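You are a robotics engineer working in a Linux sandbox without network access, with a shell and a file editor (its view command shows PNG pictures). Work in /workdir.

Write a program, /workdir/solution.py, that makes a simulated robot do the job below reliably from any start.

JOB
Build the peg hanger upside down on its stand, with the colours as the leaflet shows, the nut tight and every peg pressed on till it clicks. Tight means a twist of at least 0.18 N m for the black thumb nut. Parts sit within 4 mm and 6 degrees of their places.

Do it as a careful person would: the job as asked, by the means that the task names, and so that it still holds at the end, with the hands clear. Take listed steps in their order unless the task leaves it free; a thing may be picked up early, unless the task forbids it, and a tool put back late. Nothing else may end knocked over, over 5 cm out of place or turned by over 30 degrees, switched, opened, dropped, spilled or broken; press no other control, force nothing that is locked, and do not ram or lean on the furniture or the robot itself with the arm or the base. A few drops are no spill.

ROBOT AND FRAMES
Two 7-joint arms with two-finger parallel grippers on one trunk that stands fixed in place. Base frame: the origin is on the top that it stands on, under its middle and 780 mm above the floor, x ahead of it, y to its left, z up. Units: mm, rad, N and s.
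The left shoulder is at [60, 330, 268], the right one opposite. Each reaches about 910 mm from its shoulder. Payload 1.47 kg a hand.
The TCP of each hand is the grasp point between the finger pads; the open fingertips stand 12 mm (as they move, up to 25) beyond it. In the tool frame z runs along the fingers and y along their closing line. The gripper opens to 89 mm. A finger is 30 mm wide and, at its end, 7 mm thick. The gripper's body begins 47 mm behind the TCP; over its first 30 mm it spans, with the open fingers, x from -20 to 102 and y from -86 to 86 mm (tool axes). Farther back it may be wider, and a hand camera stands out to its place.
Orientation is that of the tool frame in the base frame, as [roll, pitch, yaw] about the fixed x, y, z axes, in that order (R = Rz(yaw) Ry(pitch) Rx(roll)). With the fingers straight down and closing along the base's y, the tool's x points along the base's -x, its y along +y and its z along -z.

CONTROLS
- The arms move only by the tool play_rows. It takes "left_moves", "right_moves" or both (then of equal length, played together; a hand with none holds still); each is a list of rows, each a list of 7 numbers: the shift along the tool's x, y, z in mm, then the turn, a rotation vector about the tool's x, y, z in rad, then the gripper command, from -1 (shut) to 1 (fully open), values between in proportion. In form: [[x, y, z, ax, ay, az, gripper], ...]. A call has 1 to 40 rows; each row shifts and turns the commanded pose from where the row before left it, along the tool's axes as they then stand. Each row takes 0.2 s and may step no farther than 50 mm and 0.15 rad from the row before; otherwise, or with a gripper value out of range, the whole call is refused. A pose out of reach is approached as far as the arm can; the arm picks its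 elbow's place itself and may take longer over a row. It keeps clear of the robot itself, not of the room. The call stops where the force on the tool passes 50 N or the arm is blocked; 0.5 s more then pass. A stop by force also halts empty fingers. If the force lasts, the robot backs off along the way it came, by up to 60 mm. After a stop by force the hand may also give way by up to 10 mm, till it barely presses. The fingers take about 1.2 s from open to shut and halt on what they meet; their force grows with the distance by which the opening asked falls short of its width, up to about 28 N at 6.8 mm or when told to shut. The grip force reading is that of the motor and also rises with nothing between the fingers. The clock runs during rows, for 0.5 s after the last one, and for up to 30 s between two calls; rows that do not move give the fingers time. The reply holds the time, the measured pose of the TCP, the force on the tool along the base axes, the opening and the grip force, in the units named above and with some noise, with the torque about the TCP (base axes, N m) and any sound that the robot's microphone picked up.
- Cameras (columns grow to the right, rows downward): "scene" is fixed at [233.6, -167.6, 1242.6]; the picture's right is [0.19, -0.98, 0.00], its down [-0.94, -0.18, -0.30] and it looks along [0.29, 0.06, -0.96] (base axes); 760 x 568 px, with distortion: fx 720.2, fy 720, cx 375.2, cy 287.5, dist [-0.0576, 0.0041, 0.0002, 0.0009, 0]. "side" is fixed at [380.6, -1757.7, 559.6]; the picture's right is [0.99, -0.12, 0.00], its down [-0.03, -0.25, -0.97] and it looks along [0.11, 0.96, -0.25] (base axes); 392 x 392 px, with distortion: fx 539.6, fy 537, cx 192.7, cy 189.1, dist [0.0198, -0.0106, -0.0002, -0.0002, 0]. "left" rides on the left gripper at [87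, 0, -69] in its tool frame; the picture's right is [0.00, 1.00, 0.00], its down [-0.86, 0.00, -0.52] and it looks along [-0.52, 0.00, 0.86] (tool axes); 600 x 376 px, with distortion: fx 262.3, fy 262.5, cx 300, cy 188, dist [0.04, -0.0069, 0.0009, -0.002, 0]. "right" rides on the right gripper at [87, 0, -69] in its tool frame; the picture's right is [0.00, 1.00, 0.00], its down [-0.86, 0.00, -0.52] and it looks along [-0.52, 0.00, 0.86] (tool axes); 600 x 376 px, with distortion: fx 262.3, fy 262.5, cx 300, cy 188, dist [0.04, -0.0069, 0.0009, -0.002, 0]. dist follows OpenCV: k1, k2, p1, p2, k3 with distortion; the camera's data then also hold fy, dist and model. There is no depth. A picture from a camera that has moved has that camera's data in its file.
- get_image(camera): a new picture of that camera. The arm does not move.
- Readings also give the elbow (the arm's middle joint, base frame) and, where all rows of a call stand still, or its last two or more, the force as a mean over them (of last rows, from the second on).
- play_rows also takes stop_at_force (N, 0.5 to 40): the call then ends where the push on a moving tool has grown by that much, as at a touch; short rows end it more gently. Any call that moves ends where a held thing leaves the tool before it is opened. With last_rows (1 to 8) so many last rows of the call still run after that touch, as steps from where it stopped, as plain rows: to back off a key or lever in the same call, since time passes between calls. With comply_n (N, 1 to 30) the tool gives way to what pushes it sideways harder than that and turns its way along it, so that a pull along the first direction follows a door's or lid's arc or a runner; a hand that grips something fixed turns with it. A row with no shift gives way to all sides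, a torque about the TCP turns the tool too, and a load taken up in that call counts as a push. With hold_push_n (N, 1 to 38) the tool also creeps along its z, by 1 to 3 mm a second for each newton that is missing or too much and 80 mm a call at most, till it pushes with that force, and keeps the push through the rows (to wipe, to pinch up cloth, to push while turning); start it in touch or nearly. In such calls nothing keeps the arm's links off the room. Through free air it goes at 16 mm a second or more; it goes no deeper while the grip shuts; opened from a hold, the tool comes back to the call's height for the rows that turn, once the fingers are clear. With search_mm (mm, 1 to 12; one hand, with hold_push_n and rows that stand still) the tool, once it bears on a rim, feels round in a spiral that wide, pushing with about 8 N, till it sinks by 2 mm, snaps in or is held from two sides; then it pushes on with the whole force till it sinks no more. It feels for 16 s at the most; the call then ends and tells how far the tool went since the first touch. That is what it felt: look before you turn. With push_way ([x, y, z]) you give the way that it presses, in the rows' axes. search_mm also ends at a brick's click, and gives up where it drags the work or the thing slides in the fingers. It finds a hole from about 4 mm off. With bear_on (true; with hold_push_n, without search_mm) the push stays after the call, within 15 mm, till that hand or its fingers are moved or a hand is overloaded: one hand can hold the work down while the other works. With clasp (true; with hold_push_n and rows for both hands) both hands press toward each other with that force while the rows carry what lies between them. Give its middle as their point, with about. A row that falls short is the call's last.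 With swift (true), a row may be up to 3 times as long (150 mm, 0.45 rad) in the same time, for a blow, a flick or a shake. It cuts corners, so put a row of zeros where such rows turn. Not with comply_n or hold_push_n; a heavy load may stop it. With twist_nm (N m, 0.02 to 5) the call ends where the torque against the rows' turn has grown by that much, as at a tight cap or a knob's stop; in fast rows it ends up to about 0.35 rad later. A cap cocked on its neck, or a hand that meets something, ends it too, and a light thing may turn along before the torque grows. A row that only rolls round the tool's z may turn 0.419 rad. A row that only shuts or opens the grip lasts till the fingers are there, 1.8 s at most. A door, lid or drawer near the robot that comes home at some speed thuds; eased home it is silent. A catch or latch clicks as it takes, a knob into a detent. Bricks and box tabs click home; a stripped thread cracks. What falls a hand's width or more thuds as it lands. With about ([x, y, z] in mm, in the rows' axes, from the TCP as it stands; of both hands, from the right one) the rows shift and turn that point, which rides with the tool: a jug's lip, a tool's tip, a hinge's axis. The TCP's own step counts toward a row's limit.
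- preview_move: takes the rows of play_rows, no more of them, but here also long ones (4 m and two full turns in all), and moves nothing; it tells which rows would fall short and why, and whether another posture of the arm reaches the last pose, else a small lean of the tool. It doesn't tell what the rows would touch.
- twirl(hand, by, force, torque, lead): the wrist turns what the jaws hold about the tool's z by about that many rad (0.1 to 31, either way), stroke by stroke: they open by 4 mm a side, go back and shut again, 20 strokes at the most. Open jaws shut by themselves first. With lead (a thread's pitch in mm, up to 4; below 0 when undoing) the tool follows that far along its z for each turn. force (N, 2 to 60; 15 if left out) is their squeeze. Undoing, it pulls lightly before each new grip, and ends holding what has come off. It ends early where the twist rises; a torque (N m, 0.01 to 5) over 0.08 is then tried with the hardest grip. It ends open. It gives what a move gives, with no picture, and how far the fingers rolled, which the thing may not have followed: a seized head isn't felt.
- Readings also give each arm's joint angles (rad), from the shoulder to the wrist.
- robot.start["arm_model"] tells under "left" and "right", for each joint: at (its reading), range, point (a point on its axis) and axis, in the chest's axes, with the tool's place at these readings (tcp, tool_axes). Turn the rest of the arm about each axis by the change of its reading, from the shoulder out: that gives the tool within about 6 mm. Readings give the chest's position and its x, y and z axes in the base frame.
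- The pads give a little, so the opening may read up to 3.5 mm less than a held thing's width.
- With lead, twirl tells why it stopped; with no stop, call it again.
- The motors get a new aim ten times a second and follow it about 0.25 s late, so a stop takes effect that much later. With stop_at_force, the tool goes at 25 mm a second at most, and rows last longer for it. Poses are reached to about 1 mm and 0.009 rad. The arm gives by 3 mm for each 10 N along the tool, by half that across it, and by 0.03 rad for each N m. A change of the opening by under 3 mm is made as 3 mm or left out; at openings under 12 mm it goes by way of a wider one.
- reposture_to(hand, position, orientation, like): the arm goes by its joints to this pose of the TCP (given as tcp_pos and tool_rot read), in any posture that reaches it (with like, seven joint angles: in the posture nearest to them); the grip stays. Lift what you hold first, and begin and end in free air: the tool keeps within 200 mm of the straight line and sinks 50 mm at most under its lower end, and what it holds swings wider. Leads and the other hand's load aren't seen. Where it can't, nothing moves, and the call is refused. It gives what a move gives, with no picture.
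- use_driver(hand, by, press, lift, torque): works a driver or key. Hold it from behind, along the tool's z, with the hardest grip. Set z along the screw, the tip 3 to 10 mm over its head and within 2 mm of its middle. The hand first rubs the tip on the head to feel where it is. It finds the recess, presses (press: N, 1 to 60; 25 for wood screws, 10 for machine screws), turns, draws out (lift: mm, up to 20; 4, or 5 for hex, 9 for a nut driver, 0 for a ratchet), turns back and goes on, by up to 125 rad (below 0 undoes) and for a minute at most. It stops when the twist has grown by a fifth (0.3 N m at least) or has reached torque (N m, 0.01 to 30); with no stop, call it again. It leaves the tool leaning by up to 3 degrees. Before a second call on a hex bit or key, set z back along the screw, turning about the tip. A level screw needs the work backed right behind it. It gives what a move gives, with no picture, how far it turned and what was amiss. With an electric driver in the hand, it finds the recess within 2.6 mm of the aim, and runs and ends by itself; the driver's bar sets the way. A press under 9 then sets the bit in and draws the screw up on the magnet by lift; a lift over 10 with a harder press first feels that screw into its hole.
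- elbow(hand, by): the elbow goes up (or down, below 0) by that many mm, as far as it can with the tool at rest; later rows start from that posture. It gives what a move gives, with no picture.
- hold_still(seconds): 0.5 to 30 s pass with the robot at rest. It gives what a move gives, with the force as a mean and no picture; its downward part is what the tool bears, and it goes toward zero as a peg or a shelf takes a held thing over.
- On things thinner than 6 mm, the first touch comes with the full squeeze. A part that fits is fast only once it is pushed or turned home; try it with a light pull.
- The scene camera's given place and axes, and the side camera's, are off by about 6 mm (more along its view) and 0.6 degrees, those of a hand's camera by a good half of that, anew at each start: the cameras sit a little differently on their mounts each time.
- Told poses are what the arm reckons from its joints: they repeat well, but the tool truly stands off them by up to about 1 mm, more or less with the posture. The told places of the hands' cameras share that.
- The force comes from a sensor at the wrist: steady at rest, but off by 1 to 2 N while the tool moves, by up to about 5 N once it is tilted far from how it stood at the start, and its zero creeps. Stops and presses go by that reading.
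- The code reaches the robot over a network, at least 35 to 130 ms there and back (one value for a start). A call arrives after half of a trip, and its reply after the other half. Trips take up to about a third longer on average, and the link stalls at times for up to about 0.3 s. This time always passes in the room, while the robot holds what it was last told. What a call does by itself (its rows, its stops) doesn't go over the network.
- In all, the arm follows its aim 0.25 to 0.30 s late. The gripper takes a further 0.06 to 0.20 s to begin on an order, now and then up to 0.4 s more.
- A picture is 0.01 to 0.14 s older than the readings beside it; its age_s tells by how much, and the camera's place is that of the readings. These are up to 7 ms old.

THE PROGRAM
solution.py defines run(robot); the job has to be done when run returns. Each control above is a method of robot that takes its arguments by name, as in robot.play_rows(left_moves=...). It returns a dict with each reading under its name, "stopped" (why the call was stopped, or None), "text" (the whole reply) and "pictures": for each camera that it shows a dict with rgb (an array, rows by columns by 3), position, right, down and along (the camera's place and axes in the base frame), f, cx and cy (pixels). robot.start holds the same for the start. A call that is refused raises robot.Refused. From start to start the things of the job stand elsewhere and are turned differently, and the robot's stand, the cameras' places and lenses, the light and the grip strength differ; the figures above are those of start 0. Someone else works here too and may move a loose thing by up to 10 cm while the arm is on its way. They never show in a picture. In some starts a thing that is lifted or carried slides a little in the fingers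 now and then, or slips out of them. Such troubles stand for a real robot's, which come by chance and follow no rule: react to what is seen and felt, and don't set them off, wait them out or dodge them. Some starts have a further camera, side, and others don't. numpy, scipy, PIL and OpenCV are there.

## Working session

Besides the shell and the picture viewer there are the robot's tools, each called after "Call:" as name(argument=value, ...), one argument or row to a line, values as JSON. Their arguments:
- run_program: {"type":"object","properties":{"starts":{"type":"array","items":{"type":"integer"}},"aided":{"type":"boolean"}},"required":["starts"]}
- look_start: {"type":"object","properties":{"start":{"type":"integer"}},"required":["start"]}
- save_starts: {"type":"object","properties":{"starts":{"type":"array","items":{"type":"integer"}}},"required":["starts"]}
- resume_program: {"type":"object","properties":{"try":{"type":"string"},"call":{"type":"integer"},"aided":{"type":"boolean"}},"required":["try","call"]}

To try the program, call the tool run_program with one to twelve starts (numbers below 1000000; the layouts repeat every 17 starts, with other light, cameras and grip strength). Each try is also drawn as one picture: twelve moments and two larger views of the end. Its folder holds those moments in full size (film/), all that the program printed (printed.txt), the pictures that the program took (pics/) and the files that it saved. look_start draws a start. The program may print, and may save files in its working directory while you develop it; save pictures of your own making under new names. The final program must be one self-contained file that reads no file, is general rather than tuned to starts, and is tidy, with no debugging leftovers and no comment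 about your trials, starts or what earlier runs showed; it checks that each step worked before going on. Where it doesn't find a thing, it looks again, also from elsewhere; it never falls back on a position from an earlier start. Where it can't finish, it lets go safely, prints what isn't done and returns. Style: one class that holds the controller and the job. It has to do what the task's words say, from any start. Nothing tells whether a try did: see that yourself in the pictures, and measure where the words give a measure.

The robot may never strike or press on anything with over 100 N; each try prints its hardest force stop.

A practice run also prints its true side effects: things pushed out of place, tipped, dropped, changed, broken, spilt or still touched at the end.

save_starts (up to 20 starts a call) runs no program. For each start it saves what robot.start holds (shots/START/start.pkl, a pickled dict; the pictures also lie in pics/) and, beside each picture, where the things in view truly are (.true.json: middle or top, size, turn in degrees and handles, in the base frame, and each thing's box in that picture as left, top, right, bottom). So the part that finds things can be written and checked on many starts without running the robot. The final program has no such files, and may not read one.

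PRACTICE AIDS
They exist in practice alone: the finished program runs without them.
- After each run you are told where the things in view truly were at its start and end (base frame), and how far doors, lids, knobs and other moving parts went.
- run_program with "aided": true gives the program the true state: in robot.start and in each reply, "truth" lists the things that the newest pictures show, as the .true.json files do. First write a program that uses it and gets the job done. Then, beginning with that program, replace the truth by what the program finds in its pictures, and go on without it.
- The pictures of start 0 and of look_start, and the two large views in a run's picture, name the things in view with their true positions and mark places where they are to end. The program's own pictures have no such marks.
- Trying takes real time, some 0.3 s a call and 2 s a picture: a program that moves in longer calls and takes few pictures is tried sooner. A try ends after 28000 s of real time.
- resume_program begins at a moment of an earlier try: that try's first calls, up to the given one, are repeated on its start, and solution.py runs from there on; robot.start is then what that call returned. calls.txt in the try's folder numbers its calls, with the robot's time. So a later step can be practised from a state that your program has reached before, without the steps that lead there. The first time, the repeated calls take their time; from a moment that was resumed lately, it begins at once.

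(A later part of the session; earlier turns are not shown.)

```bash
cd /workdir/dev; ls; wc -l a_head.py b_see.py c_move.py d_job.py z_debug.py; cat build.sh; cat a_head.py
```

```text
a_head.py
a_head_v3.py
a_head_v4.py
a_head_v5.py
a_head_v6.py
a_head_v7.py
a_head_v8.py
b_see.py
b_see_v3.py
b_see_v4.py
b_see_v5.py
b_see_v6.py
b_see_v7.py
b_see_v8.py
ba.py
base.py
build.sh
c_move.py
c_move_v3.py
c_move_v4.py
c_move_v5.py
c_move_v6.py
c_move_v7.py
c_move_v8.py
cal_all.py
cams4.pkl
ch1.py
ch2.py
ch3.py
ch4.py
ch5.py
ch6.py
clr.py
colours.pkl
core.py
crops.py
d_job.py
d_job_v3.py
d_job_v4.py
d_job_v5.py
d_job_v6.py
d_job_v7.py
d_job_v8.py
data.py
det.py
draw.py
e1.py
e10.py
e11.py
e12.py
e13.py
e14.py
e15.py
e16.py
e17.py
e18.py
e19.py
e2.py
e20.py
e21.py
e22.py
e23.py
e24.py
e25.py
e3.py
e4.py
e5.py
e6.py
e6b.py
e7.py
e8.py
e9.py
ed.py
elb.py
f1.py
f2.py
fix.pkl
fixglob.py
h1.py
h2.py
h3.py
h4.py
h5.py
h6.py
inhand.py
inpeg.py
kin.py
leaf.py
lie.pkl
lie.py
lie2.pkl
lie3.pkl
lie4.pkl
lie4.py
m1.py
m2.py
mk.py
mounts.pkl
n1.py
n2.py
o1.txt
o2.txt
off.py
p.sh
p_feel.py
p_flip.py
p_hub.py
p_nut.py
p_play.py
plan_test.py
rl.py
sm.py
t1.py
t10.py
t11.py
t2.py
t3.py
t6.py
t7.py
t8.py
t9.py
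tr.sh
tw.py
tw2.py
util.py
v1.py
y_inject.py
yaws.py
z_debug.py
z_debug_v4.py
  387 a_head.py
  431 b_see.py
  378 c_move.py
  478 d_job.py
   94 z_debug.py
 1768 total
#!/bin/bash
cd /workdir/dev; cat a_head.py b_see.py c_move.py d_job.py > ../solution.py
[ "$1" = final ] || cat z_debug.py >> ../solution.py
[ "$1" = inject ] && { echo "_SEED=${2:-0}"; cat y_inject.py; } >> ../solution.py
python -m py_compile ../solution.py && wc -l ../solution.py
"""Builds the peg hanger upside down on its stand, with one hand and its camera at a time.

Poses are 4 x 4 matrices in the base frame; lengths are in mm, angles in rad, forces in N.
Each part is a few convex shapes whose outlines are fitted to the edges in the pictures,
and a few boxes that keep the hand clear of it.
"""
import heapq
import itertools
from types import SimpleNamespace

import cv2
import numpy as np
from scipy.spatial.transform import Rotation

X, Y, Z = np.eye(3)
DEGREE = np.pi / 180
QUARTER = np.pi / 2
inverse, norm = np.linalg.inv, np.linalg.norm


def frame(position=(0, 0, 0), turn=(0, 0, 0)):
    """A pose from a position and a rotation vector."""
    pose = np.eye(4)
    pose[:3, :3] = cv2.Rodrigues(np.array(turn, float))[0]
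    pose[:3, 3] = position
    return pose


def spin(angle):
    return frame(turn=angle * Z)


def shifted(pose, shift):
    return frame(shift) @ pose


def carry(pose, points):
    return np.asarray(points, float) @ pose[:3, :3].T + pose[:3, 3]


def turn_of(pose):
    return Rotation.from_matrix(pose[:3, :3]).as_rotvec()


def apart(first, second):
    return norm(first[:3, 3] - second[:3, 3])


def unit(vectors):
    return vectors / (norm(vectors, axis=-1, keepdims=True) + 1e-12)


def ramp(value, low, high):
    return np.clip((value - low) / (high - low), 0, 1)


def heading(vector):
    return np.arctan2(vector[1], vector[0])


def wrap(angle, period=2 * np.pi):
    return (angle + period / 2) % period - period / 2


def pointing_down(yaw, lean=(0, 0, 0)):
    """A tool with its x toward yaw, leaning by a rotation vector in its own axes."""
    return spin(yaw) @ frame(turn=np.pi * X) @ frame(turn=lean)


def yaw_and_lean(tool):
    lean = -unit(np.cross(Z, -tool[2, :3])) * np.arccos(np.clip(-tool[2, 2], -1, 1))
    return heading((tool @ frame(turn=-lean))[:, 0]), lean


def lies(pose):
    """Whether a part lies on its side."""
    return abs(pose[2, 2]) < 0.6


def backed(tool, distance, rise=0.0):
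    return shifted(tool @ frame(-distance * Z), rise * Z)


def steps_through(poses, step, turn_step=0.14):
    """Closely spaced poses on straight lines from the first pose through the others."""
    steps = list(poses[:1])
    for start, end in zip(poses, poses[1:]):
        change = inverse(start) @ end
        count = int(max(apart(start, end) / step, norm(turn_of(change)) / turn_step)) + 1
        steps += [start @ frame(k / count * change[:3, 3], k / count * turn_of(change)) for k in range(1, count + 1)]
    return steps


def rows_through(poses, opening, step=45.0, turn_step=0.14):
    steps = steps_through(poses, step, turn_step)
    changes = [inverse(start) @ end for start, end in zip(steps, steps[1:])]
    return np.round([[*change[:3, 3], *turn_of(change), 2 * opening / FULL_OPENING - 1] for change in changes],
                    6).tolist()


def without(things, thing):
    return [other for other in things if other is not thing]


def cheapest(options, *extras):
    """The option with the least cost, and that cost; an extra cost is worked out only where it matters."""
    queue = sorted((option.cost, index, 0) for index, option in enumerate(options))
    while queue and queue[0][0] < np.inf:
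        cost, index, stage = heapq.heappop(queue)
        if stage == len(extras):
            return options[index], cost
        heapq.heappush(queue, (cost + extras[stage](options[index]), index, stage + 1))
    return None, np.inf


def block(xs, ys, zs, yaw=0.0):
    """The corners of a box."""
    return carry(spin(yaw), list(itertools.product(xs, ys, zs)))


def drum(radius, zs, x=0.0, y=0.0):
    """Points on the rims of an upright cylinder."""
    angles = np.linspace(0, 2 * np.pi, 48, endpoint=False)
    return np.array([(x + radius * np.cos(a), y + radius * np.sin(a), z) for z in zs for a in angles])


def drum_blocks(radius, zs):
    return [block((-radius, radius), (-0.42 * radius, 0.42 * radius), zs, k * QUARTER / 2) for k in range(4)]


def solids(blocks):
    """Boxes as their centres, unit axes and half sizes."""
    corners = np.reshape(blocks, (-1, 8, 3))
    edges = corners[:, [4, 2, 1]] - corners[:, :1]
    return corners.mean(1), unit(edges), norm(edges, axis=2) / 2


def gap(first, second):
    """A lower bound of the distance between two sets of boxes, below 0 where they overlap."""
    (centre_a, axes_a, half_a), (centre_b, axes_b, half_b) = solids(first), solids(second)
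    near = norm(centre_a[:, None] - centre_b, axis=2) - norm(half_a, axis=1)[:, None] - norm(half_b, axis=1)
    a, b = np.nonzero(near < 50)
    crossed = np.cross(axes_a[a, :, None], axes_b[b, None]).reshape(-1, 9, 3)
    ways = np.concatenate([axes_a[a], axes_b[b], unit(crossed + 1e-6 * axes_a[a, :1])], axis=1)
    spans = np.concatenate([axes_a[a] * half_a[a, :, None], axes_b[b] * half_b[b, :, None]], axis=1)
    between = abs(ways @ (centre_b[b] - centre_a[a])[..., None])[..., 0]
    return (between - abs(ways @ spans.transpose(0, 2, 1)).sum(2)).max(1).min(initial=50.0)


def hidden(eye, points, blocks, margin=1.5):
    """Which points lie behind one of the boxes, seen from the eye."""
    result, rays = np.zeros(len(points), bool), (points - eye).T
    for centre, axes, half in zip(*solids(blocks)):
        start, way = (axes @ (eye - centre))[:, None], axes @ rays + 1e-9
        first, second = ((side * (half[:, None] + margin) - start) / way for side in (-1, 1))
        enter, leave = np.minimum(first, second).max(0), np.maximum(first, second).min(0)
        result |= (enter < leave) & (enter < 1) & (leave > 0)
    return result


def fingertip(opening):
    """How far the fingers stand beyond the TCP."""
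    return np.interp(opening, (0, 14, 26, 40, 60, 66, 89), (24.3, 25.2, 25.0, 24.2, 21.2, 19.5, 12.2))


def finger_blocks(opening, tip=None):
    tip, inner = tip or fingertip(opening), opening / 2
    knuckle = np.interp(opening, (0, 26, 40, 66, 89), (50, 61, 67, 76, 83))
    back = np.interp(opening, (0, 26, 40, 66, 89), (38, 43, 48, 56, 66))
    root = fingertip(opening)
    return [block(xs, (side * inner, side * outer), zs) for side in (-1, 1) for xs, outer, zs in (
        ((-15, 15), inner + 7, (root - 11, tip)),
        ((-15, 15), inner + 13, (root - 38, tip - 11)),
        ((-15, 15), inner + 18, (-80, tip - 36)),
        ((-9, 9), (inner + 22 + knuckle) / 2, (-80, root - 48)),
        ((-9, 9), knuckle, (-120, 12 - back)))]


def greyness(red, blue, far, near):
    return ramp(np.hypot(red + 0.17, blue - 0.33), far, near)


def or_glaring(plain, washed_out, brightness):
    """A colour counts also where the lamp's glare has made it pale."""
    return np.minimum(plain + washed_out * ramp(brightness, -0.1, 0.1), 1)


def share_of_peak(values):
    return values / (values.max(1, keepdims=True) + 0.03)


# How much a pixel belongs to a colour, from its log ratios red/green and blue/green and its
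# log brightness, each taken against the board's wood. The last three compare along a line.
COLOURS = {
    'wood': lambda r, b, v: ramp(np.hypot(r, 0.7 * b), 0.16, 0.07),
    'green': lambda r, b, v: ramp(-r - 0.7 * np.maximum(b, 0), 0.1, 0.5),
    'yellow': lambda r, b, v: or_glaring(ramp(-b, 0.1, 0.5), ramp(np.hypot(r + 0.16, 0.45 * b + 0.04), 0.14, 0.07), v),
    'blue': lambda r, b, v: or_glaring(ramp(b, 0.42, 0.65), ramp(b - r, 0.58, 0.7), v - 0.05),
    'red': lambda r, b, v: or_glaring(ramp(r, 0.4, 0.7), ramp(r, 0.03, 0.13) * ramp(b, 0.13, 0.25), v + 0.38),
    'brown': lambda r, b, v: ramp(4 * r - 0.6 * v, 0.1, 1.0),
    'pale': lambda r, b, v: ramp(v + np.minimum(r, 0), -0.4, 0.3),
    'paper': lambda r, b, v: ramp(np.hypot(r + 0.12, b - 0.23), 0.2, 0.07) * ramp(v, -0.6, -0.2),
    'grey': lambda r, b, v: greyness(r, b, 0.34, 0.06),
    'plain grey': lambda r, b, v: greyness(r, b, 0.18, 0.07) * ramp(v, -0.9, -0.55),
    'black': lambda r, b, v: np.maximum(greyness(r, b, 0.2, 0.04), ramp(v, -0.8, -1.4)),
    'lit grey': lambda r, b, v: share_of_peak(greyness(r, b, 0.34, 0.06) * np.exp(v)),
    'light': lambda r, b, v: ramp(v - v.max(1, keepdims=True), -0.5, 0),
    'dark': lambda r, b, v: ramp(v - v.min(1, keepdims=True), 0.7, 0),
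}

# The hand's body, its rear box, the camera with its strut, and the wrist, in the tool frame.
HAND = [block((-23, 31), (-51, 51), (-150, -45)), block((-58, 0), (-21, 21), (-150, -80)),
        block((72, 110), (-14, 14), (-150, -62)), block((0, 80), (-14, 14), (-150, -88)),
        block((-45, 45), (-45, 45), (-300, -120))]
# The arm's span to its wrist; the wrist lies this far behind the TCP and this far aside.
ARM_SPAN, WRIST_BEHIND, WRIST_ASIDE = 632, 247, 76
# The arm's two links, and the forearm's housing, whose axis rises over the line from the wrist to the elbow.
UPPER_ARM, LOWER_ARM, FOREARM_KINK = 298, 351, 12.7 * DEGREE
FOREARM = drum_blocks(80, (-20, 190))
# Where the hands wait, counted from their shoulders.
REST = {'left': (480, 70, 140), 'right': (440, -200, 140)}
CROSSING_HEIGHTS = (150, 185, 220, 255, 290, 340)
FULL_OPENING, HOVER, LOOKOUT, SEATED, PRESS_LIMIT = 89, 65, 60, 2.6, 39
# The share of a part's outline that the pictures have to confirm.
LEAST_SCORE = 0.62
# The twist, in N m, that the nut is run down with, and the twist that it then has to bear.
NUT_TORQUE, PROOF_TORQUE = 0.25, 0.22
# Where a part is tried on its seat, one try after the other.
NUDGES = [(0, 0), (0, 0.8), (0, -0.8), (1.2, 0), (-1.2, 0), (0, 1.7), (0, -1.7), (2.4, 0), (-2.4, 0)]
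PITCHES = np.radians([0, 10, -10, 20, -20, 28, -30, 34, 40, 46, 55])
STEEP = np.cos(57 * DEGREE)
# How much wider than the part the fingers open, how much higher and farther aside they stay, and what that costs.
FINGER_SETTINGS = ((14, 0, 0, 0), (7, 0, 0, 8), (7, 3, 0, 16), (7, 5, 0, 24), (7, 2, 7, 28), (7, 2, -7, 28))

# The stand's frame lies in the middle of the hub's plate, with its x along the board.
STAND_HEIGHT, BOARD_THICKNESS = 80, 9
BOARD_X, BOARD_Y = (-370, 370), (-180, 140)
STAND = [block((-40, 40), (-40, 40), (-STAND_HEIGHT, -8))] + [
    block((108, 128), (-14, 14), (-STAND_HEIGHT, 0), (k + 0.5) * QUARTER) for k in range(4)]
STAND_OUTLINES = [(shape, 'brown') for shape in STAND] + [
    (drum(2.4, (-5, -2), 35.8 * np.cos(a), 35.8 * np.sin(a)), 'pale')
    for a in np.radians([22.5, -22.5, 90, -90, 157.5, -157.5])]
# Points on the board, and in a band round it.
BOARD_FIELD = np.array([(x, y, -STAND_HEIGHT) for x in range(*BOARD_X, 10) for y in range(*BOARD_Y, 10)]) + (5, 5, 0)
BOARD_BORDER = np.array([
    (x, y, -STAND_HEIGHT) for x in range(BOARD_X[0] - 35, BOARD_X[1] + 36, 10)
    for y in range(BOARD_Y[0] - 35, BOARD_Y[1] + 36, 10)
    if not (BOARD_X[0] < x < BOARD_X[1] and BOARD_Y[0] < y < BOARD_Y[1])])
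GROUND = [block(BOARD_X, BOARD_Y, (-30, 0)), block((-900, 900), (-900, 900), (-60, -BOARD_THICKNESS))]

# Camera places: x, y, height, and the tool's yaw and pitch in degrees. Those round the stand have their x
# pointing away from the shoulder.
BOARD_VIEWS = [(-200, -40, 320, 0, 10), (200, -20, 300, 0, 25), (-330, -60, 320, -150, 0)]
STAND_VIEWS = [(-40, -60, 320, 0, 10), (-110, 20, 310, 90, 15), (60, -90, 310, -90, 15), (-70, -20, 205, -140, 0),
               (0, -70, 205, -90, 0), (10, -50, 205, 0, 0), (-30, 0, 240, 0, 30), (-10, 70, 205, 90, 0)]
HANGER_VIEWS = [(0, -110, 280, -90, 0), (0, 110, 280, 90, 0), (110, 0, 280, 0, 0), (-90, 40, 280, 140, 0)]
# The spots that a lost part is looked for from, and the yaws and pitches that the tool may take there.
SEARCH_SPOTS = [(x, y, 0) for x in (-360, -180, 0, 180, 360) for y in (-150, 50)]
SEARCH_HEIGHT, SEARCH_ATTITUDES = 270, [(0, 25), (0, 35), (90, 20), (-90, 20), (0, 10)]

# The hub's frame has its x toward a pin. Heights are those of a part's underside over the plate.
PIN_RADIUS, ARM_HOLE, ARM_STUDS = 21, -59, (-5, 53)
# How far the hub can turn either way in the stand, and how far an arm may point off its aim.
HUB_PLAY, SKEW_LIMIT = 2 * DEGREE, 0.9 * DEGREE
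DISC_HEIGHT, NUT_HEIGHT, THREAD_START, STEM_HEIGHT, STUD_HEIGHT, THREAD_PITCH = 12, 20, 28, 35, 8, 1.25
ARM_SEATS = [spin(k * QUARTER) @ frame((PIN_RADIUS - ARM_HOLE) * X) for k in range(4)]
HUB = drum_blocks(32, (-8, 5)) + [block((-4, 4), (-4, 4), (0, STEM_HEIGHT + STUD_HEIGHT))]
HUB_RIM = [(drum(32, (-8, 0)), 'green')]
HUB_OUTLINES = HUB_RIM + [(block((18.5, 29.8), (8 * side, 10 * side), (4.2, 4.21), k * QUARTER), 'light')
                          for k in range(4) for side in (-1, 1)]

# The leaflet's frame lies in the middle of its foot, with its y up the sheet.
LEAFLET_WIDTH, LEAFLET_LENGTH, LEAFLET_SLOPE = 420, 297, 58.4 * DEGREE
SHEET = block((-LEAFLET_WIDTH / 2, LEAFLET_WIDTH / 2), (0, LEAFLET_LENGTH), (-3, 0))
LEAFLET_PROP = carry(frame(turn=-LEAFLET_SLOPE * X), block((-210, 210), (165, 260), (0, 260)))
# How far up the sheet the finished hanger is drawn, and the hues of its red, yellow and blue pegs.
DRAWING_Y, INK_HUES = 56, np.radians([0, -62, 118])

ARM_BODY = block((-67.5, 67.5), (-7, 7), (0, 12))
# An arm that is set down on a long edge with this much heel falls onto its underside.
HEEL = 40 * DEGREE

PEG_COLOURS = ('red', 'yellow', 'blue')
PEG_SHAPE = np.vstack([drum(5.3, (0,))] + [block((-half, half), (-6, 6), (z,))
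                                           for half, z in ((7.5, 12), (6.5, 50), (3, 60))])
PEG_PIN = block((-3, 3), (-3, 3), (0, 8))
# A lying peg looks much the same on its other side, and end for end.
END_FOR_END = frame(60 * Z, np.pi * X)
PEG_TWINS = [end @ spin(roll) for end in (np.eye(4), END_FOR_END) for roll in (0, QUARTER)]
DIAMETERS = [spin(k * 15 * DEGREE)[:3, 0] for k in range(12)]
UPRIGHT = [np.eye(4)]


def tipped(angle, directions):
    return [spin(2 * np.pi * k / directions) @ frame(turn=angle * DEGREE * Y) for k in range(directions)]


# A part's frame lies in the middle of its underside. Entry is how high over its seat it may first touch.
# A look is the heights where its colour is looked for, a footprint of half length, half width and corner
# radius, and the attitudes that it may have there. A handle is a point, the closing line, the width
# there, how far the pads may reach beyond the point, and a cost.
PARTS = {
    'arm': SimpleNamespace(
        height=12, entry=9, colour='plain grey', turning=(0.1, 0.2, 0.1),
        looks=[((10,), (67.5, 7, 0), UPRIGHT),
               ((10,), (67.5, 7, 0), [frame(turn=roll * DEGREE * X) for roll in (30, -30, 90, -90)])],
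        handles=[((x, 0, 6), Y, 14, 9, abs(x + 15) / 2) for x in (-50, -38, -26, -15, -4, 8, 20, 35, 50)]
        + [((ARM_STUDS[0], 0, 17), line, 4.5, 3.5, 90) for line in DIAMETERS],
        blocks=[ARM_BODY] + [block((x - 2.3, x + 2.3), (-2.3, 2.3), (12, 20)) for x in ARM_STUDS],
        rough=[(ARM_BODY, 'grey')],
        fine=[(block((-67.05, 67.05), (-6.55, 6.55), (12, 12.01)), 'lit grey'), (drum(3, (12,), ARM_HOLE), 'dark')]
        + [(drum(2.2, (12, 18), x), 'dark') for x in ARM_STUDS]),
    'disc': SimpleNamespace(
        height=8, entry=STEM_HEIGHT + STUD_HEIGHT - DISC_HEIGHT, colour='green', turning=(0.2, 0.2, 0),
        looks=[((6,), (28, 28, 28), UPRIGHT), ((12,), (26, 26, 26), tipped(25, 4))],
        handles=[(4 * Z, line, 55, 9, 0) for line in DIAMETERS], blocks=drum_blocks(28, (0, 8)),
        rough=[(drum(27.8, (0, 8)), 'green')], fine=[(drum(27.8, (0, 8)), 'green'), (drum(5.2, (8,)), None)]),
    'nut': SimpleNamespace(
        height=13, entry=STEM_HEIGHT + STUD_HEIGHT - THREAD_START, colour='black', turning=(0.2, 0.2, 0),
        looks=[((8,), (14, 14, 14), UPRIGHT), ((14,), (12, 12, 12), tipped(40, 6) + tipped(90, 6))],
        handles=[(6.5 * Z, line, 28, 14, 0) for line in DIAMETERS], blocks=drum_blocks(14, (0, 13)),
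        rough=[(drum(14, (0, 13)), 'black')], fine=[(drum(14, (0, 13)), 'black'), (drum(4.2, (13,)), 'dark')]),
    **{colour: SimpleNamespace(
        height=60, entry=STUD_HEIGHT, colour=colour, turning=(0.2, 0.2, 0.3),
        looks=[((12, 30, 48), (7, 7, 7), UPRIGHT), ((8,), (30, 7, 4), tipped(90, 1))],
        handles=[(46 * Z, Y, 12, 46, 0), (42 * Z, X, 14, 42, 60), (30 * Z, Z, 60, 9, 90), (8 * Z, Y, 12, 6, 150),
                 (8 * Z, X, 14, 6, 150)],
        blocks=[block((-7.5, 7.5), (-6.5, 6.5), (0, 60))],
        rough=[(PEG_SHAPE, colour)], fine=[(PEG_SHAPE, colour)]) for colour in PEG_COLOURS},
}
ARM_ON_ITS_SIDE = SimpleNamespace(**{
    **vars(PARTS['arm']), 'handles': [((x, 0, 6), Z, 12, -2.5, abs(x) / 2) for x in (-52, -38, -26, 17, 24, 31)],
    'fine': [(ARM_BODY, 'grey')] + [(drum(2.2, (13, 19.5), x), 'grey') for x in ARM_STUDS]})


def model_of(name, pose):
    return ARM_ON_ITS_SIDE if name == 'arm' and lies(pose) else PARTS[name]


class PegHangerBuilder:
    def __init__(self, robot):
        self.robot, self.reading = robot, robot.start
        self.left, self.right = self.new_hand('left', 1), self.new_hand('right', -1)
        self.hand = self.left
        self.aim, self.opening = self.tool, self.width
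        self.wood = {}
        self.stand = self.hub = self.leaflet = self.held = None
        self.loose, self.built, self.pins, self.failed_poses, self.mirages = [], [], [], [], []
        self.needed = {'arm': len(ARM_SEATS), 'disc': 1, 'nut': 1}
        self.tight = self.straight = self.doubt = False
        self.heard = ''

    def new_hand(self, name, side):
        """What is known of a hand. Its offset makes the poses that it tells agree with the other hand's."""
        start = self.robot.start
        hand = SimpleNamespace(name=name, side=side, offset=np.eye(4), mount_error=np.eye(4),
                               shoulder=np.add(start['arm_model'][name]['point'][0], start['chest position']))
        hand.camera = inverse(self.pose_of(hand)) @ self.told_pose(start['pictures'][name])
        return hand

    def pose_of(self, hand):
        turn = Rotation.from_euler('xyz', self.reading[f'{hand.name}_tool_rot']).as_rotvec()
        return hand.offset @ frame(self.reading[f'{hand.name}_tcp_pos'], turn)

    def read(self, name):
        return self.reading[f'{self.hand.name}_{name}']

    @property
    def tool(self):
        return self.pose_of(self.hand)

    @property
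    def width(self):
        return self.read('grip_width')

    @property
    def force(self):
        return np.array(self.read('ft_force'), float)

    @property
    def clicked(self):
        return 'snap' in self.heard

    @property
    def board(self):
        return self.stand @ frame(-STAND_HEIGHT * Z)
```

```bash
cd /workdir/dev; cat b_see.py
```

```text
    # Pictures

    @staticmethod
    def told_pose(picture):
        pose = frame(picture['position'])
        left, _, right = np.linalg.svd(np.array([picture[axis] for axis in ('right', 'down', 'along')]).T)
        pose[:3, :3] = left @ right
        return pose

    def take_view(self, overhead=False):
        """A new picture by the working hand or the scene camera, with its colours measured against the wood."""
        camera = 'scene' if overhead else self.hand.name
        picture = self.robot.get_image(camera=camera)['pictures'][camera]
        rgb = np.asarray(picture['rgb'], np.float32)
        red, green, blue = cv2.split(np.log(cv2.GaussianBlur(rgb, (0, 0), 0.7) + 8))
        view = SimpleNamespace(
            pose=self.told_pose(picture), hand=None, fingers=[],
            rgb=rgb, tone=cv2.merge([red - green, blue - green, green]),
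            focus=np.array([picture['f'], picture.get('fy', picture['f'])]),
            centre=np.array([picture['cx'], picture['cy']]), lens=picture.get('dist', (0, 0, 0, 0)))
        if not overhead:
            view.hand, view.pose = self.hand, self.hand.offset @ view.pose
            view.tool = view.pose @ inverse(self.hand.camera)
            view.fingers = list(carry(view.tool, finger_blocks(self.width)))
        if camera not in self.wood and self.stand is not None:
            tones = self.tones_at(view, carry(self.stand, BOARD_FIELD))
            if len(tones) > len(BOARD_FIELD) / 10:
                self.wood[camera] = np.median(tones, axis=0)
        view.tone -= self.wood.get(camera, 0)
        return view

    @staticmethod
    def camera(view, mount_error=None):
        if view.hand is None:
            return view.pose
        return view.pose @ (view.hand.mount_error if mount_error is None else mount_error)

    def project(self, view, points, mount_error=None):
        camera = self.camera(view, mount_error)
        local = (points - camera[:3, 3]) @ camera[:3, :3]
        x, y = np.moveaxis(local[..., :2] / np.maximum(local[..., 2:], 1.0), -1, 0)
        k1, k2, p1, p2 = view.lens[:4]
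        square = np.minimum(x * x + y * y, 3.0)
        gain = 1 + k1 * square + k2 * square ** 2 + 2 * p1 * y + 2 * p2 * x
        return np.stack([x * gain + p2 * square, y * gain + p1 * square], -1) * view.focus + view.centre

    @staticmethod
    def sample(image, pixels):
        columns, rows = np.moveaxis(np.clip(pixels, -10, 5000).astype(np.float32), -1, 0)
        return cv2.remap(image, columns, rows, cv2.INTER_LINEAR, borderMode=cv2.BORDER_REPLICATE)

    def in_sight(self, view, points, blocks=()):
        pixels = self.project(view, points)
        seen = ((pixels > 4) & (pixels < np.array(view.rgb.shape[1::-1]) - 5)).all(1)
        seen[seen] = ~hidden(self.camera(view)[:3, 3], points[seen], view.fingers + list(blocks))
        return seen

    def tones_at(self, view, points):
        return self.sample(view.tone, self.project(view, points[None]))[0, self.in_sight(view, points)]

    def paint(self, views, points, colour, blocks=()):
        """How much each point of a grid shows the colour, and whether any view sees it."""
        total, weights = np.zeros((2,) + points.shape[:2], np.float32)
        for view in views:
            seen = self.in_sight(view, points.reshape(-1, 3), blocks).reshape(points.shape[:2])
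            weight = seen * (300 / norm(points - view.pose[:3, 3], axis=2)) ** 3
            total += weight * COLOURS[colour](*cv2.split(self.sample(view.tone, self.project(view, points))))
            weights += weight
        return total / (weights + 1e-9), weights > 0

    def search(self, views, plane, xs, ys, colour, footprint, heights=(0,), yaws=(0,), blocks=(), step=2.0):
        """Places on a plane where the colour fills the footprint but not its surroundings, best first."""
        x, y = np.meshgrid(np.arange(*xs, step), np.arange(*ys, step))
        layers = [self.paint(views, carry(plane, np.dstack([x, y, np.full_like(x, z)])), colour, blocks)
                  for z in heights]
        seen = np.any([layer[1] for layer in layers], axis=0).astype(np.float32)
        shown = np.min([np.where(layer[1], layer[0], 1) for layer in layers], axis=0) * seen
        length, width, radius = footprint
        span = np.arange(-((length + 6 * step) // step), (length + 6 * step) // step + 1) * step
        offsets = np.dstack(np.meshgrid(span, span))
        scores = []
        for yaw in yaws:
            beyond = abs(offsets @ spin(yaw)[:2, :2]) - (length - radius, width - radius)
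            distance = norm(np.maximum(beyond, 0), axis=2) + np.minimum(beyond.max(2), 0) - radius
            (inside, inside_seen), (around, around_seen) = (
                [cv2.filter2D(image, -1, np.float32(mask / mask.sum()), borderType=cv2.BORDER_CONSTANT)
                 for image in (shown, seen)]
                for mask in (distance < -step / 2, (distance > 2 * step) & (distance < 5 * step)))
            scores.append(inside / np.maximum(inside_seen, 0.7) - around / np.maximum(around_seen, 0.3))
        best, yaw_index = np.max(scores, axis=0), np.argmax(scores, axis=0)
        places = []
        while len(places) < 12 and best.max() > 0.25:
            at = np.unravel_index(best.argmax(), best.shape)
            place = frame((x[at], y[at], 0), yaws[yaw_index[at]] * Z)
            places.append(plane @ place)
            local = abs(carry(inverse(place), np.dstack([x, y, 0 * x])))
            best[(local[..., 0] < length + 8) & (local[..., 1] < width + 5)] = 0
        return places

    def outline(self, view, pose, shape, blocks):
        """The points in sight on a convex shape's outline, with their pixels and outward normals."""
        local = carry(inverse(self.camera(view)) @ pose, shape)
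        if local[:, 2].min() < 15:
            return None
        flat = np.float32(local[:, :2] / local[:, 2:] * view.focus)
        ring = cv2.convexHull(flat, returnPoints=False)[:, 0]
        ring = np.append(ring, ring[0])
        along = np.append(0, np.cumsum(norm(np.diff(flat[ring], axis=0), axis=1)))
        stops = np.linspace(0, along[-1], int(np.clip(along[-1] / 3, 10, 160)), endpoint=False)
        before, points, after = (
            np.stack([np.interp((stops + shift) % along[-1], along, axis) for axis in shape[ring].T], 1)
            for shift in (-1.5, 0, 1.5))
        first, pixels, last = (self.project(view, carry(pose, row)) for row in (before, points, after))
        keep = (unit(pixels - first) * unit(last - pixels)).sum(1) > 0.75
        keep &= self.in_sight(view, carry(pose, points), blocks)
        return (points[keep], pixels[keep], unit(last - first)[keep, ::-1] * (1, -1)) if keep.any() else None

    def edges(self, view, pixels, normals, colour, reach):
        """Where on each normal the edge of that colour lies, and how clear it is."""
        steps = np.arange(-reach - 3, reach + 3.1, 0.5)
        line = pixels[:, None] + normals[:, None] * steps[:, None]
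        aside = (normals[:, ::-1] * (1, -1))[:, None]
        rgb, tone = (sum(self.sample(image, line + k * aside) for k in (-1, 0, 1)) / 3
                     for image in (view.rgb, view.tone))
        logs = np.log(rgb + 12)
        score = ramp(norm(logs[:, 4:-8] - logs[:, 8:-4], axis=2), 0.02, 0.8) ** 0.7
        if colour:
            share = COLOURS[colour](*cv2.split(tone))
            inner, outer = (share[:, :-12] + share[:, 3:-9]) / 2, (share[:, 9:-3] + share[:, 12:]) / 2
            score = 0.7 * (inner - outer) + 0.4 * score * inner * (inner > outer)
        best = (score * (1 - 0.4 * (steps[6:-6] / reach) ** 2)).argmax(1)
        rows = np.arange(len(best))
        light = (rgb[rows[:, None], best[:, None] + np.arange(2, 11)] / 100) ** 2
        slope = np.einsum('nkc,nc->nk', np.diff(light, axis=1), light[:, -1] - light[:, 0])
        slope = np.maximum(slope - 0.4 * slope.max(1, keepdims=True), 0) + 1e-9
        offsets = steps[best + 6] + slope @ np.arange(-1.75, 2, 0.5) / slope.sum(1)
        return pixels + normals * offsets[:, None], ramp(score[rows, best], 0.12, 0.4)

    def align(self, views, outlines, pose, spread, reaches=(8, 5, 3, 2), blocks=(), calibrate=False):
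        """Move a body until its outlines lie on the edges in the views.

        spread is how far each of its shifts and turns may be off, reaches how many pixels each round
        looks for edges. With calibrate, the error of the hand camera's mount is fitted as well.
        The result tells which share of the outlines was confirmed, in all and shape by shape.
        """
        edge_blur, mount_spread = 0.4, (6, 6, 6, 0.012, 0.012, 0.012) if calibrate else ()
        spread = np.concatenate([spread, mount_spread, [edge_blur]])
        state, fit = np.zeros(len(spread)), SimpleNamespace(pose=pose, support=0.0, count=0, shares={})

        def poses(values):
            values = values * spread
            return pose @ frame(values[:3], values[3:6]), frame(values[6:9], values[9:12]) if calibrate else None

        def misses(values):
            body, mount_error = poses(values)
            return edge_blur * values[-1] + np.concatenate([
                ((self.project(view, carry(body, points), mount_error) - found) * normals).sum(1)
                for view, points, found, normals in matches])

        for reach in reaches:
            matches, clarity, owners = [], [], []
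            for view, (index, (shape, colour)) in itertools.product(views, enumerate(outlines)):
                line = self.outline(view, fit.pose, shape, blocks)
                if line:
                    points, pixels, normals = line
                    found, clear = self.edges(view, pixels, normals, colour, reach)
                    matches.append((view, points, found, normals))
                    clarity += list(clear)
                    owners += [index] * len(clear)
            if not matches:
                break
            miss, clarity, change = misses(state), np.array(clarity), np.zeros(len(state))
            slopes = np.stack([misses(state + 1e-3 * step) - miss for step in np.eye(len(state))], 1) * 1e3
            for scale in np.geomspace(reach, max(0.2 * reach, 0.8), 6):
                weighted = slopes.T * 0.3 * clarity / (1 + ((miss + slopes @ change) / scale) ** 2) ** 2
                change = -np.linalg.solve(weighted @ slopes + np.eye(len(state)), weighted @ miss + state)
            state += change
            fit.pose, mount = poses(state)
            if calibrate:
                self.hand.mount_error = mount
            good = (abs(miss + slopes @ change) < 1.3) & (clarity > 0.3)
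            fit.support, fit.count = good.mean(), good.sum()
            fit.shares = {index: good[np.equal(owners, index)].mean() for index in set(owners)}
        return fit

    # Finding things

    def fixed_blocks(self, but=None):
        """The stand, the leaflet and what is built so far."""
        blocks = list(carry(self.stand, STAND)) + list(carry(self.hub, HUB))
        if self.leaflet is not None:
            blocks += list(carry(self.leaflet, [SHEET, LEAFLET_PROP]))
        return blocks + self.blocks_of(without(self.built, but))

    @staticmethod
    def blocks_of(parts):
        return [corners for part in parts for corners in carry(part.pose, PARTS[part.name].blocks)]

    def load_blocks(self):
        return list(carry(self.tool @ self.held.grip, PARTS[self.held.name].blocks)) if self.held else []

    def guess_stands(self, view):
        """Discs of the hub's size that are greener than their surroundings and lie amid a plain board, best first."""
        def board_score(pose):
            field, border = (self.tones_at(view, carry(pose, points)) for points in (BOARD_FIELD, BOARD_BORDER))
            inside, outside = (COLOURS['wood'](*(tones - np.median(field, axis=0)).T) for tones in (field, border))
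            return inside.sum() / len(BOARD_FIELD) - outside.sum() / len(BOARD_BORDER)

        contrast = SimpleNamespace(**{**vars(view), 'tone': view.tone - cv2.blur(view.tone, (121, 121))})
        plate_level, guesses = frame((STAND_HEIGHT + BOARD_THICKNESS) * Z), []
        for place in self.search([contrast], plate_level, (100, 900), (-700, 700), 'green', (32, 32, 32), step=3.0):
            for step, count in ((6 * DEGREE, 30), (DEGREE, 4)):
                place = max((place @ spin(k * step) for k in range(-count, count + 1)), key=board_score)
            guesses.append(place)
        return [place for place in sorted(guesses, key=board_score, reverse=True) if board_score(place) > 0.2]

    def calibrate(self, views):
        """Fit the stand's place and the camera's mount together; True if the stand is confirmed."""
        rim = self.align(views, HUB_RIM, self.stand, (20, 20, 1, 0, 0, 0), (30, 15, 8, 3), calibrate=True)
        fit = self.align(views, STAND_OUTLINES, rim.pose, (20, 20, 2, 0, 0, 0.1), (14, 8, 5, 3, 2), calibrate=True)
        self.stand, self.hub = fit.pose, fit.pose @ frame(0.5 * Z, QUARTER / 2 * Z)
        return fit.support > 0.55 and self.measure_hub(views)

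    def measure_hub(self, views, blocks=()):
        """The hub has some play in its stand, so it is measured anew by its rim and ribs."""
        blocks = self.blocks_of(self.built) + list(blocks)
        rim = self.align(views, HUB_RIM, self.hub, (1.5, 1.5, 0, 0, 0, 0), (5, 3), blocks)
        fit = self.align(views, HUB_OUTLINES, rim.pose, (1, 1, 0, 0, 0, 0.03), (3, 2, 2), blocks)
        if fit.support < 0.5 or fit.count < 8:
            return False
        self.hub = fit.pose
        return True

    def find_leaflet(self, views):
        """Its foot is where paper meets the board; the sheet's outline gives the rest."""
        blocks, half = list(carry(self.stand, STAND)), LEAFLET_WIDTH / 2
        fits = []
        for place in self.search(views, self.board, (-450, 450), (20, 260), 'paper', (half, 30, 0),
                                 yaws=np.radians(np.arange(-20, 21, 2)), blocks=blocks, step=4.0)[:4]:
            guess = place @ frame(-30 * Y, LEAFLET_SLOPE * X)
            fits.append(self.align(views, [(SHEET, 'paper')], guess, (20, 10, 10, 0.05, 0.02, 0.05),
                                   (25, 15, 8, 4, 3), blocks))
        best = max(fits, key=lambda fit: fit.count, default=None)
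        if best and best.support > 0.4:
            self.leaflet = best.pose
        return self.leaflet is not None

    def read_leaflet(self, views):
        """The peg colours from the middle outward, by how far out they lie in the drawing of the finished hanger."""
        x, y = np.meshgrid(np.arange(-66, 66, 0.7), np.arange(-43, 43, 0.7))
        points, blocks = carry(self.leaflet, np.dstack([x, y + DRAWING_Y, 0 * x])), list(carry(self.stand, STAND))
        radii = {colour: [] for colour in PEG_COLOURS}
        for view in views:
            seen = self.in_sight(view, points.reshape(-1, 3), blocks).reshape(x.shape)
            if seen.mean() > 0.7:
                logs = np.log(self.sample(view.rgb, self.project(view, points)) + 8)
                ink = logs - cv2.morphologyEx(logs, cv2.MORPH_CLOSE, np.ones((35, 35)))
                red, blue = ink[..., 0] - ink[..., 1], ink[..., 2] - ink[..., 1]
                for colour, hue in zip(PEG_COLOURS, INK_HUES):
                    match = seen & (abs(wrap(np.arctan2(blue, red) - hue)) < 24 * DEGREE)
                    strength = cv2.erode(np.hypot(red, blue) * match, np.ones((3, 3)))
                    radii[colour] += list(np.hypot(x, y)[strength > max(0.2, 0.6 * strength.max())])
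        if min(map(len, radii.values())) < 25:
            return None
        radii = {colour: np.median(values) for colour, values in radii.items()}
        return sorted(radii, key=radii.get) if np.diff(sorted(radii.values())).min() > 3 else None

    def on_board(self, pose):
        x, y, _ = carry(inverse(self.board), pose[:3, 3])
        return BOARD_X[0] < x < BOARD_X[1] and BOARD_Y[0] < y < BOARD_Y[1]

    def rested(self, name, attitude, middle):
        """The part in that attitude with its middle over that point, resting on the board or the table."""
        outline, centre = carry(attitude, PARTS[name].rough[0][0]), carry(attitude, PARTS[name].height / 2 * Z)
        ground = self.board[2, 3] - (0 if self.on_board(frame(middle)) else BOARD_THICKNESS)
        return shifted(attitude, (*(middle - centre)[:2], ground - outline[:, 2].min()))

    def settle(self, name, rough, views, blocks):
        """The part fitted closely to a rough pose, lying level or else propped on an edge."""
        model = model_of(name, rough)
        corners, turning = model.rough[0][0], np.array(model.turning)

        def fine_fit(pose, spread):
            fit = self.align(views, model.fine, pose, spread, (5, 4, 3, 2, 2), blocks)
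            return fit.pose, (fit.support + np.mean(list(fit.shares.values()) or [0])) / 2 * (fit.count > 14)

        up = np.eye(3)[abs(rough[2, :3]).argmax()]
        leaning = rough[:3, :3] @ up * np.sign(rough[2, :3] @ up)
        level = frame(turn=unit(np.cross(leaning, Z)) * np.arccos(min(leaning[2], 1))) @ rough
        level = self.rested(name, level, carry(rough, model.height / 2 * Z))
        pose, score = fine_fit(level, (*(3 - 2.3 * up), *(turning * up)))
        score += 0.06
        rise = (carry(rough, corners) - carry(level, corners))[:, 2]
        if score < 1 and (rise.max() > 4 or np.ptp(rise) > 6):
            pose, score = max((pose, score), fine_fit(rough, (3, 3, 3, *turning)), key=lambda fit: fit[1])
        return SimpleNamespace(name=name, pose=pose, score=score, views=views)

    def socket_step(self, pose, views, blocks):
        """How sharply the shade changes where the round socket of a lying peg meets its leaves."""
        up, steps = pose[2, :3], []
        points = carry(pose, [[6 * up + aside * np.cross(up, Z) + along * Z for along in range(8, 17, 2)]
                              for aside in range(-4, 5)])
        for view in views:
            if self.in_sight(view, points.reshape(-1, 3), blocks).all():
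                bends = np.diff(self.sample(view.rgb, self.project(view, points)), 2, axis=1)
                steps.append(norm(bends[:-2] + bends[1:-1] + bends[2:], axis=2).max(1).mean() / 3)
        return np.mean(steps or [15])

    def examine(self, name, guess, views, blocks):
        """The part near the guess, the right way round; None if it is not there."""
        rough = self.align(views, PARTS[name].rough, guess, (6, 6, 6, *PARTS[name].turning), (10, 7, 5, 3), blocks)
        if rough.support < 0.4:
            return None
        lying_peg = name in PEG_COLOURS and lies(rough.pose)
        twins = PEG_TWINS if lying_peg else UPRIGHT + [spin(np.pi)] * (name == 'arm')
        parts = [self.settle(name, rough.pose @ twin, views, blocks) for twin in twins]
        for part in parts if lying_peg else ():
            here, there = (self.socket_step(pose, views, blocks) for pose in (part.pose, part.pose @ END_FOR_END))
            part.score -= 0.3 * max(there - here, 0) / (there + here)
        best = max(parts, key=lambda part: part.score)
        return best if best.score > LEAST_SCORE else None

    def find(self, name, views, near=None, rise=0):
        """Note the loose parts of that name that lie so high over the board, and forget those that are gone."""
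        model, wanted = PARTS[name], self.unbuilt(name)
        others = [part for part in self.loose if part.name != name]
        blocks = self.fixed_blocks() + self.blocks_of(others)
        xs, ys = np.add(BOARD_X, (-110, 110)), np.add(BOARD_Y, (-50, 110))
        if near is not None:
            xs, ys = (value + np.array([-190, 190]) for value in carry(inverse(self.board), near[:3, 3])[:2])

        def showing(pose):
            close = sorted(views, key=lambda view: apart(view.pose, pose))
            return [view for view in close if self.in_sight(view, carry(pose, [10 * Z]), blocks)[0]][:4]

        found = [part for part in self.loose if part.name == name and (rise or not showing(part.pose))]
        for heights, footprint, attitudes in model.looks:
            if sum(part.score > 0.9 for part in found) >= wanted:
                break
            yaws = np.radians(np.arange(0, 180, 4)) if footprint[0] > footprint[1] else (0,)
            places = self.search(views, shifted(self.board, rise * Z), xs, ys, model.colour, footprint, heights, yaws,
                                 blocks)
            parts = [self.examine(name, shifted(self.rested(name, place @ attitude, place[:3, 3]), rise * Z),
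                                  showing(place), blocks) for place in places[:wanted + 4] for attitude in attitudes]
            for part in filter(None, parts):
                part.score -= 0.15 * (not self.on_board(part.pose))
                part.score -= 0.1 * sum(apart(part.pose, pose) < 20 for other, pose in self.mirages if other == name)
            parts, found = sorted(filter(None, found + parts), key=lambda part: -part.score), []
            for part in parts:
                room = gap(self.blocks_of([part]), self.fixed_blocks() + self.blocks_of(found))
                if part.score > LEAST_SCORE and room > -4:
                    found.append(part)
        self.loose = others + found[:wanted]

    @staticmethod
    def misfit(name, first, second):
        """How far a part's corners lie apart in two poses."""
        corners = PARTS[name].blocks[0]
        return norm(carry(first, corners) - carry(second, corners), axis=1).max()

    def fit_in_hand(self, view, grip, spread, reaches):
        """The held part's fit in the tool frame; it can only shift and turn between the pads."""
        pads = frame(15 * Z)
        in_pads = inverse(pads) @ grip
        outlines = [(carry(in_pads, shape), colour) for shape, colour in model_of(self.held.name, self.held.pose).fine]
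        fit = self.align([view], outlines, view.tool @ pads, (spread, 0.5, spread, 0.004, spread / 40, 0.004), reaches)
        fit.pose = inverse(view.tool) @ fit.pose @ in_pads
        return fit

    def measure_grip(self, view):
        """Follow a slide in the fingers. From so close, only the change since the grip can be trusted."""
        part = self.held
        kept = self.fit_in_hand(view, part.seen_grip, 0.4, (3, 2, 2))
        slid = self.fit_in_hand(view, part.seen_grip, 4, (14, 9, 5, 3, 2))
        if slid.support > kept.support + 0.15 and slid.count > kept.count + 12:
            part.grip, part.seen_grip = slid.pose @ inverse(part.seen_grip) @ part.grip, slid.pose

    def fit_built(self, part, guess, views, spread, reaches):
        """The fit of a part of the hanger; None if it is not seen near the guess."""
        blocks = self.blocks_of(without(self.built, part)) + list(carry(self.hub, HUB[-1:])) + self.load_blocks()
        fit = self.align(views, PARTS[part.name].fine, guess, spread, reaches, blocks)
        return fit if fit.support > 0.5 and fit.count > 14 else None

    def measure_built(self, part, views, spread=(1.5, 1.5, 0.3, 0, 0, 0.02), reaches=(6, 4, 3, 2, 2)):
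        """Follow a part of the hanger, which may have shifted a little, with the pegs that it bears."""
        fit = self.fit_built(part, part.pose, views, spread, reaches)
        if fit:
            part.pose = fit.pose
            for peg in self.pegs_on(part):
                peg.pose = self.place_of(peg.seat)
        return bool(fit)

    def on_seat(self, part):
        """The pose of a built part with its hole exactly over its seat, turned as it was last seen."""
        place, hole = self.place_of(part.seat), frame(ARM_HOLE * X * (part.name == 'arm'))
        return place @ hole @ spin(heading(part.pose[:, 0]) - heading(place[:, 0])) @ inverse(hole)

    def measure_hanger(self, views):
        """Once the nut is tight the hanger is one body, which can turn and shift a little in the stand."""
        outlines = [(carry(inverse(self.hub) @ self.on_seat(arm), shape), colour)
                    for arm in self.built_parts('arm') for shape, colour in PARTS['arm'].fine]
        blocks = self.blocks_of(part for part in self.built if part.name != 'arm')
        centred = shifted(self.hub, (self.stand - self.hub)[:3, 3] * (1, 1, 0))
        turned = self.align(views, outlines, centred, (0, 0, 0, 0, 0, 0.04), (12, 8, 5), blocks)
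        fit = self.align(views, outlines, turned.pose, (1, 1, 0, 0, 0, 0.02), (4, 3, 2), blocks)
        if fit.support > 0.4:
            change, self.hub = fit.pose @ inverse(self.hub), fit.pose
            for part in self.built:
                part.pose = change @ part.pose

    def measure_seat(self, seat, view):
        return self.measure_built(seat.on, [view]) if seat.on else self.measure_hub([view], self.load_blocks())

    def sits(self, part, views):
        """Whether a part is seen to lie level with its hole over its seat; a clamped one is sought there first."""
        if self.tight and part.seated:
            part.pose = self.on_seat(part)
            if self.measure_built(part, views, (0.5, 0.5, 0.3, 0, 0, 0.02), (4, 3, 2)):
                return True
        place, hole = self.place_of(part.seat), frame(ARM_HOLE * X * (part.name == 'arm'))
        fit = self.fit_built(part, self.on_seat(part), views, (3, 3, 2, 0.01, 0.03, 0.05), (10, 7, 5, 3, 2, 2))
        if fit is None:
            return False
        corners = PARTS[part.name].blocks[0]
        height = abs(carry(fit.pose, corners) - carry(place, corners))[:, 2].max()
        if height > 3.5 or norm((fit.pose @ hole - place @ hole)[:2, 3]) > 4:
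            part.pose = fit.pose
            return False
        part.pose = frame((*fit.pose[:2, 3], place[2, 3]), heading(fit.pose[:, 0]) * Z)
        self.measure_built(part, views, reaches=(3, 2))
        return True
```

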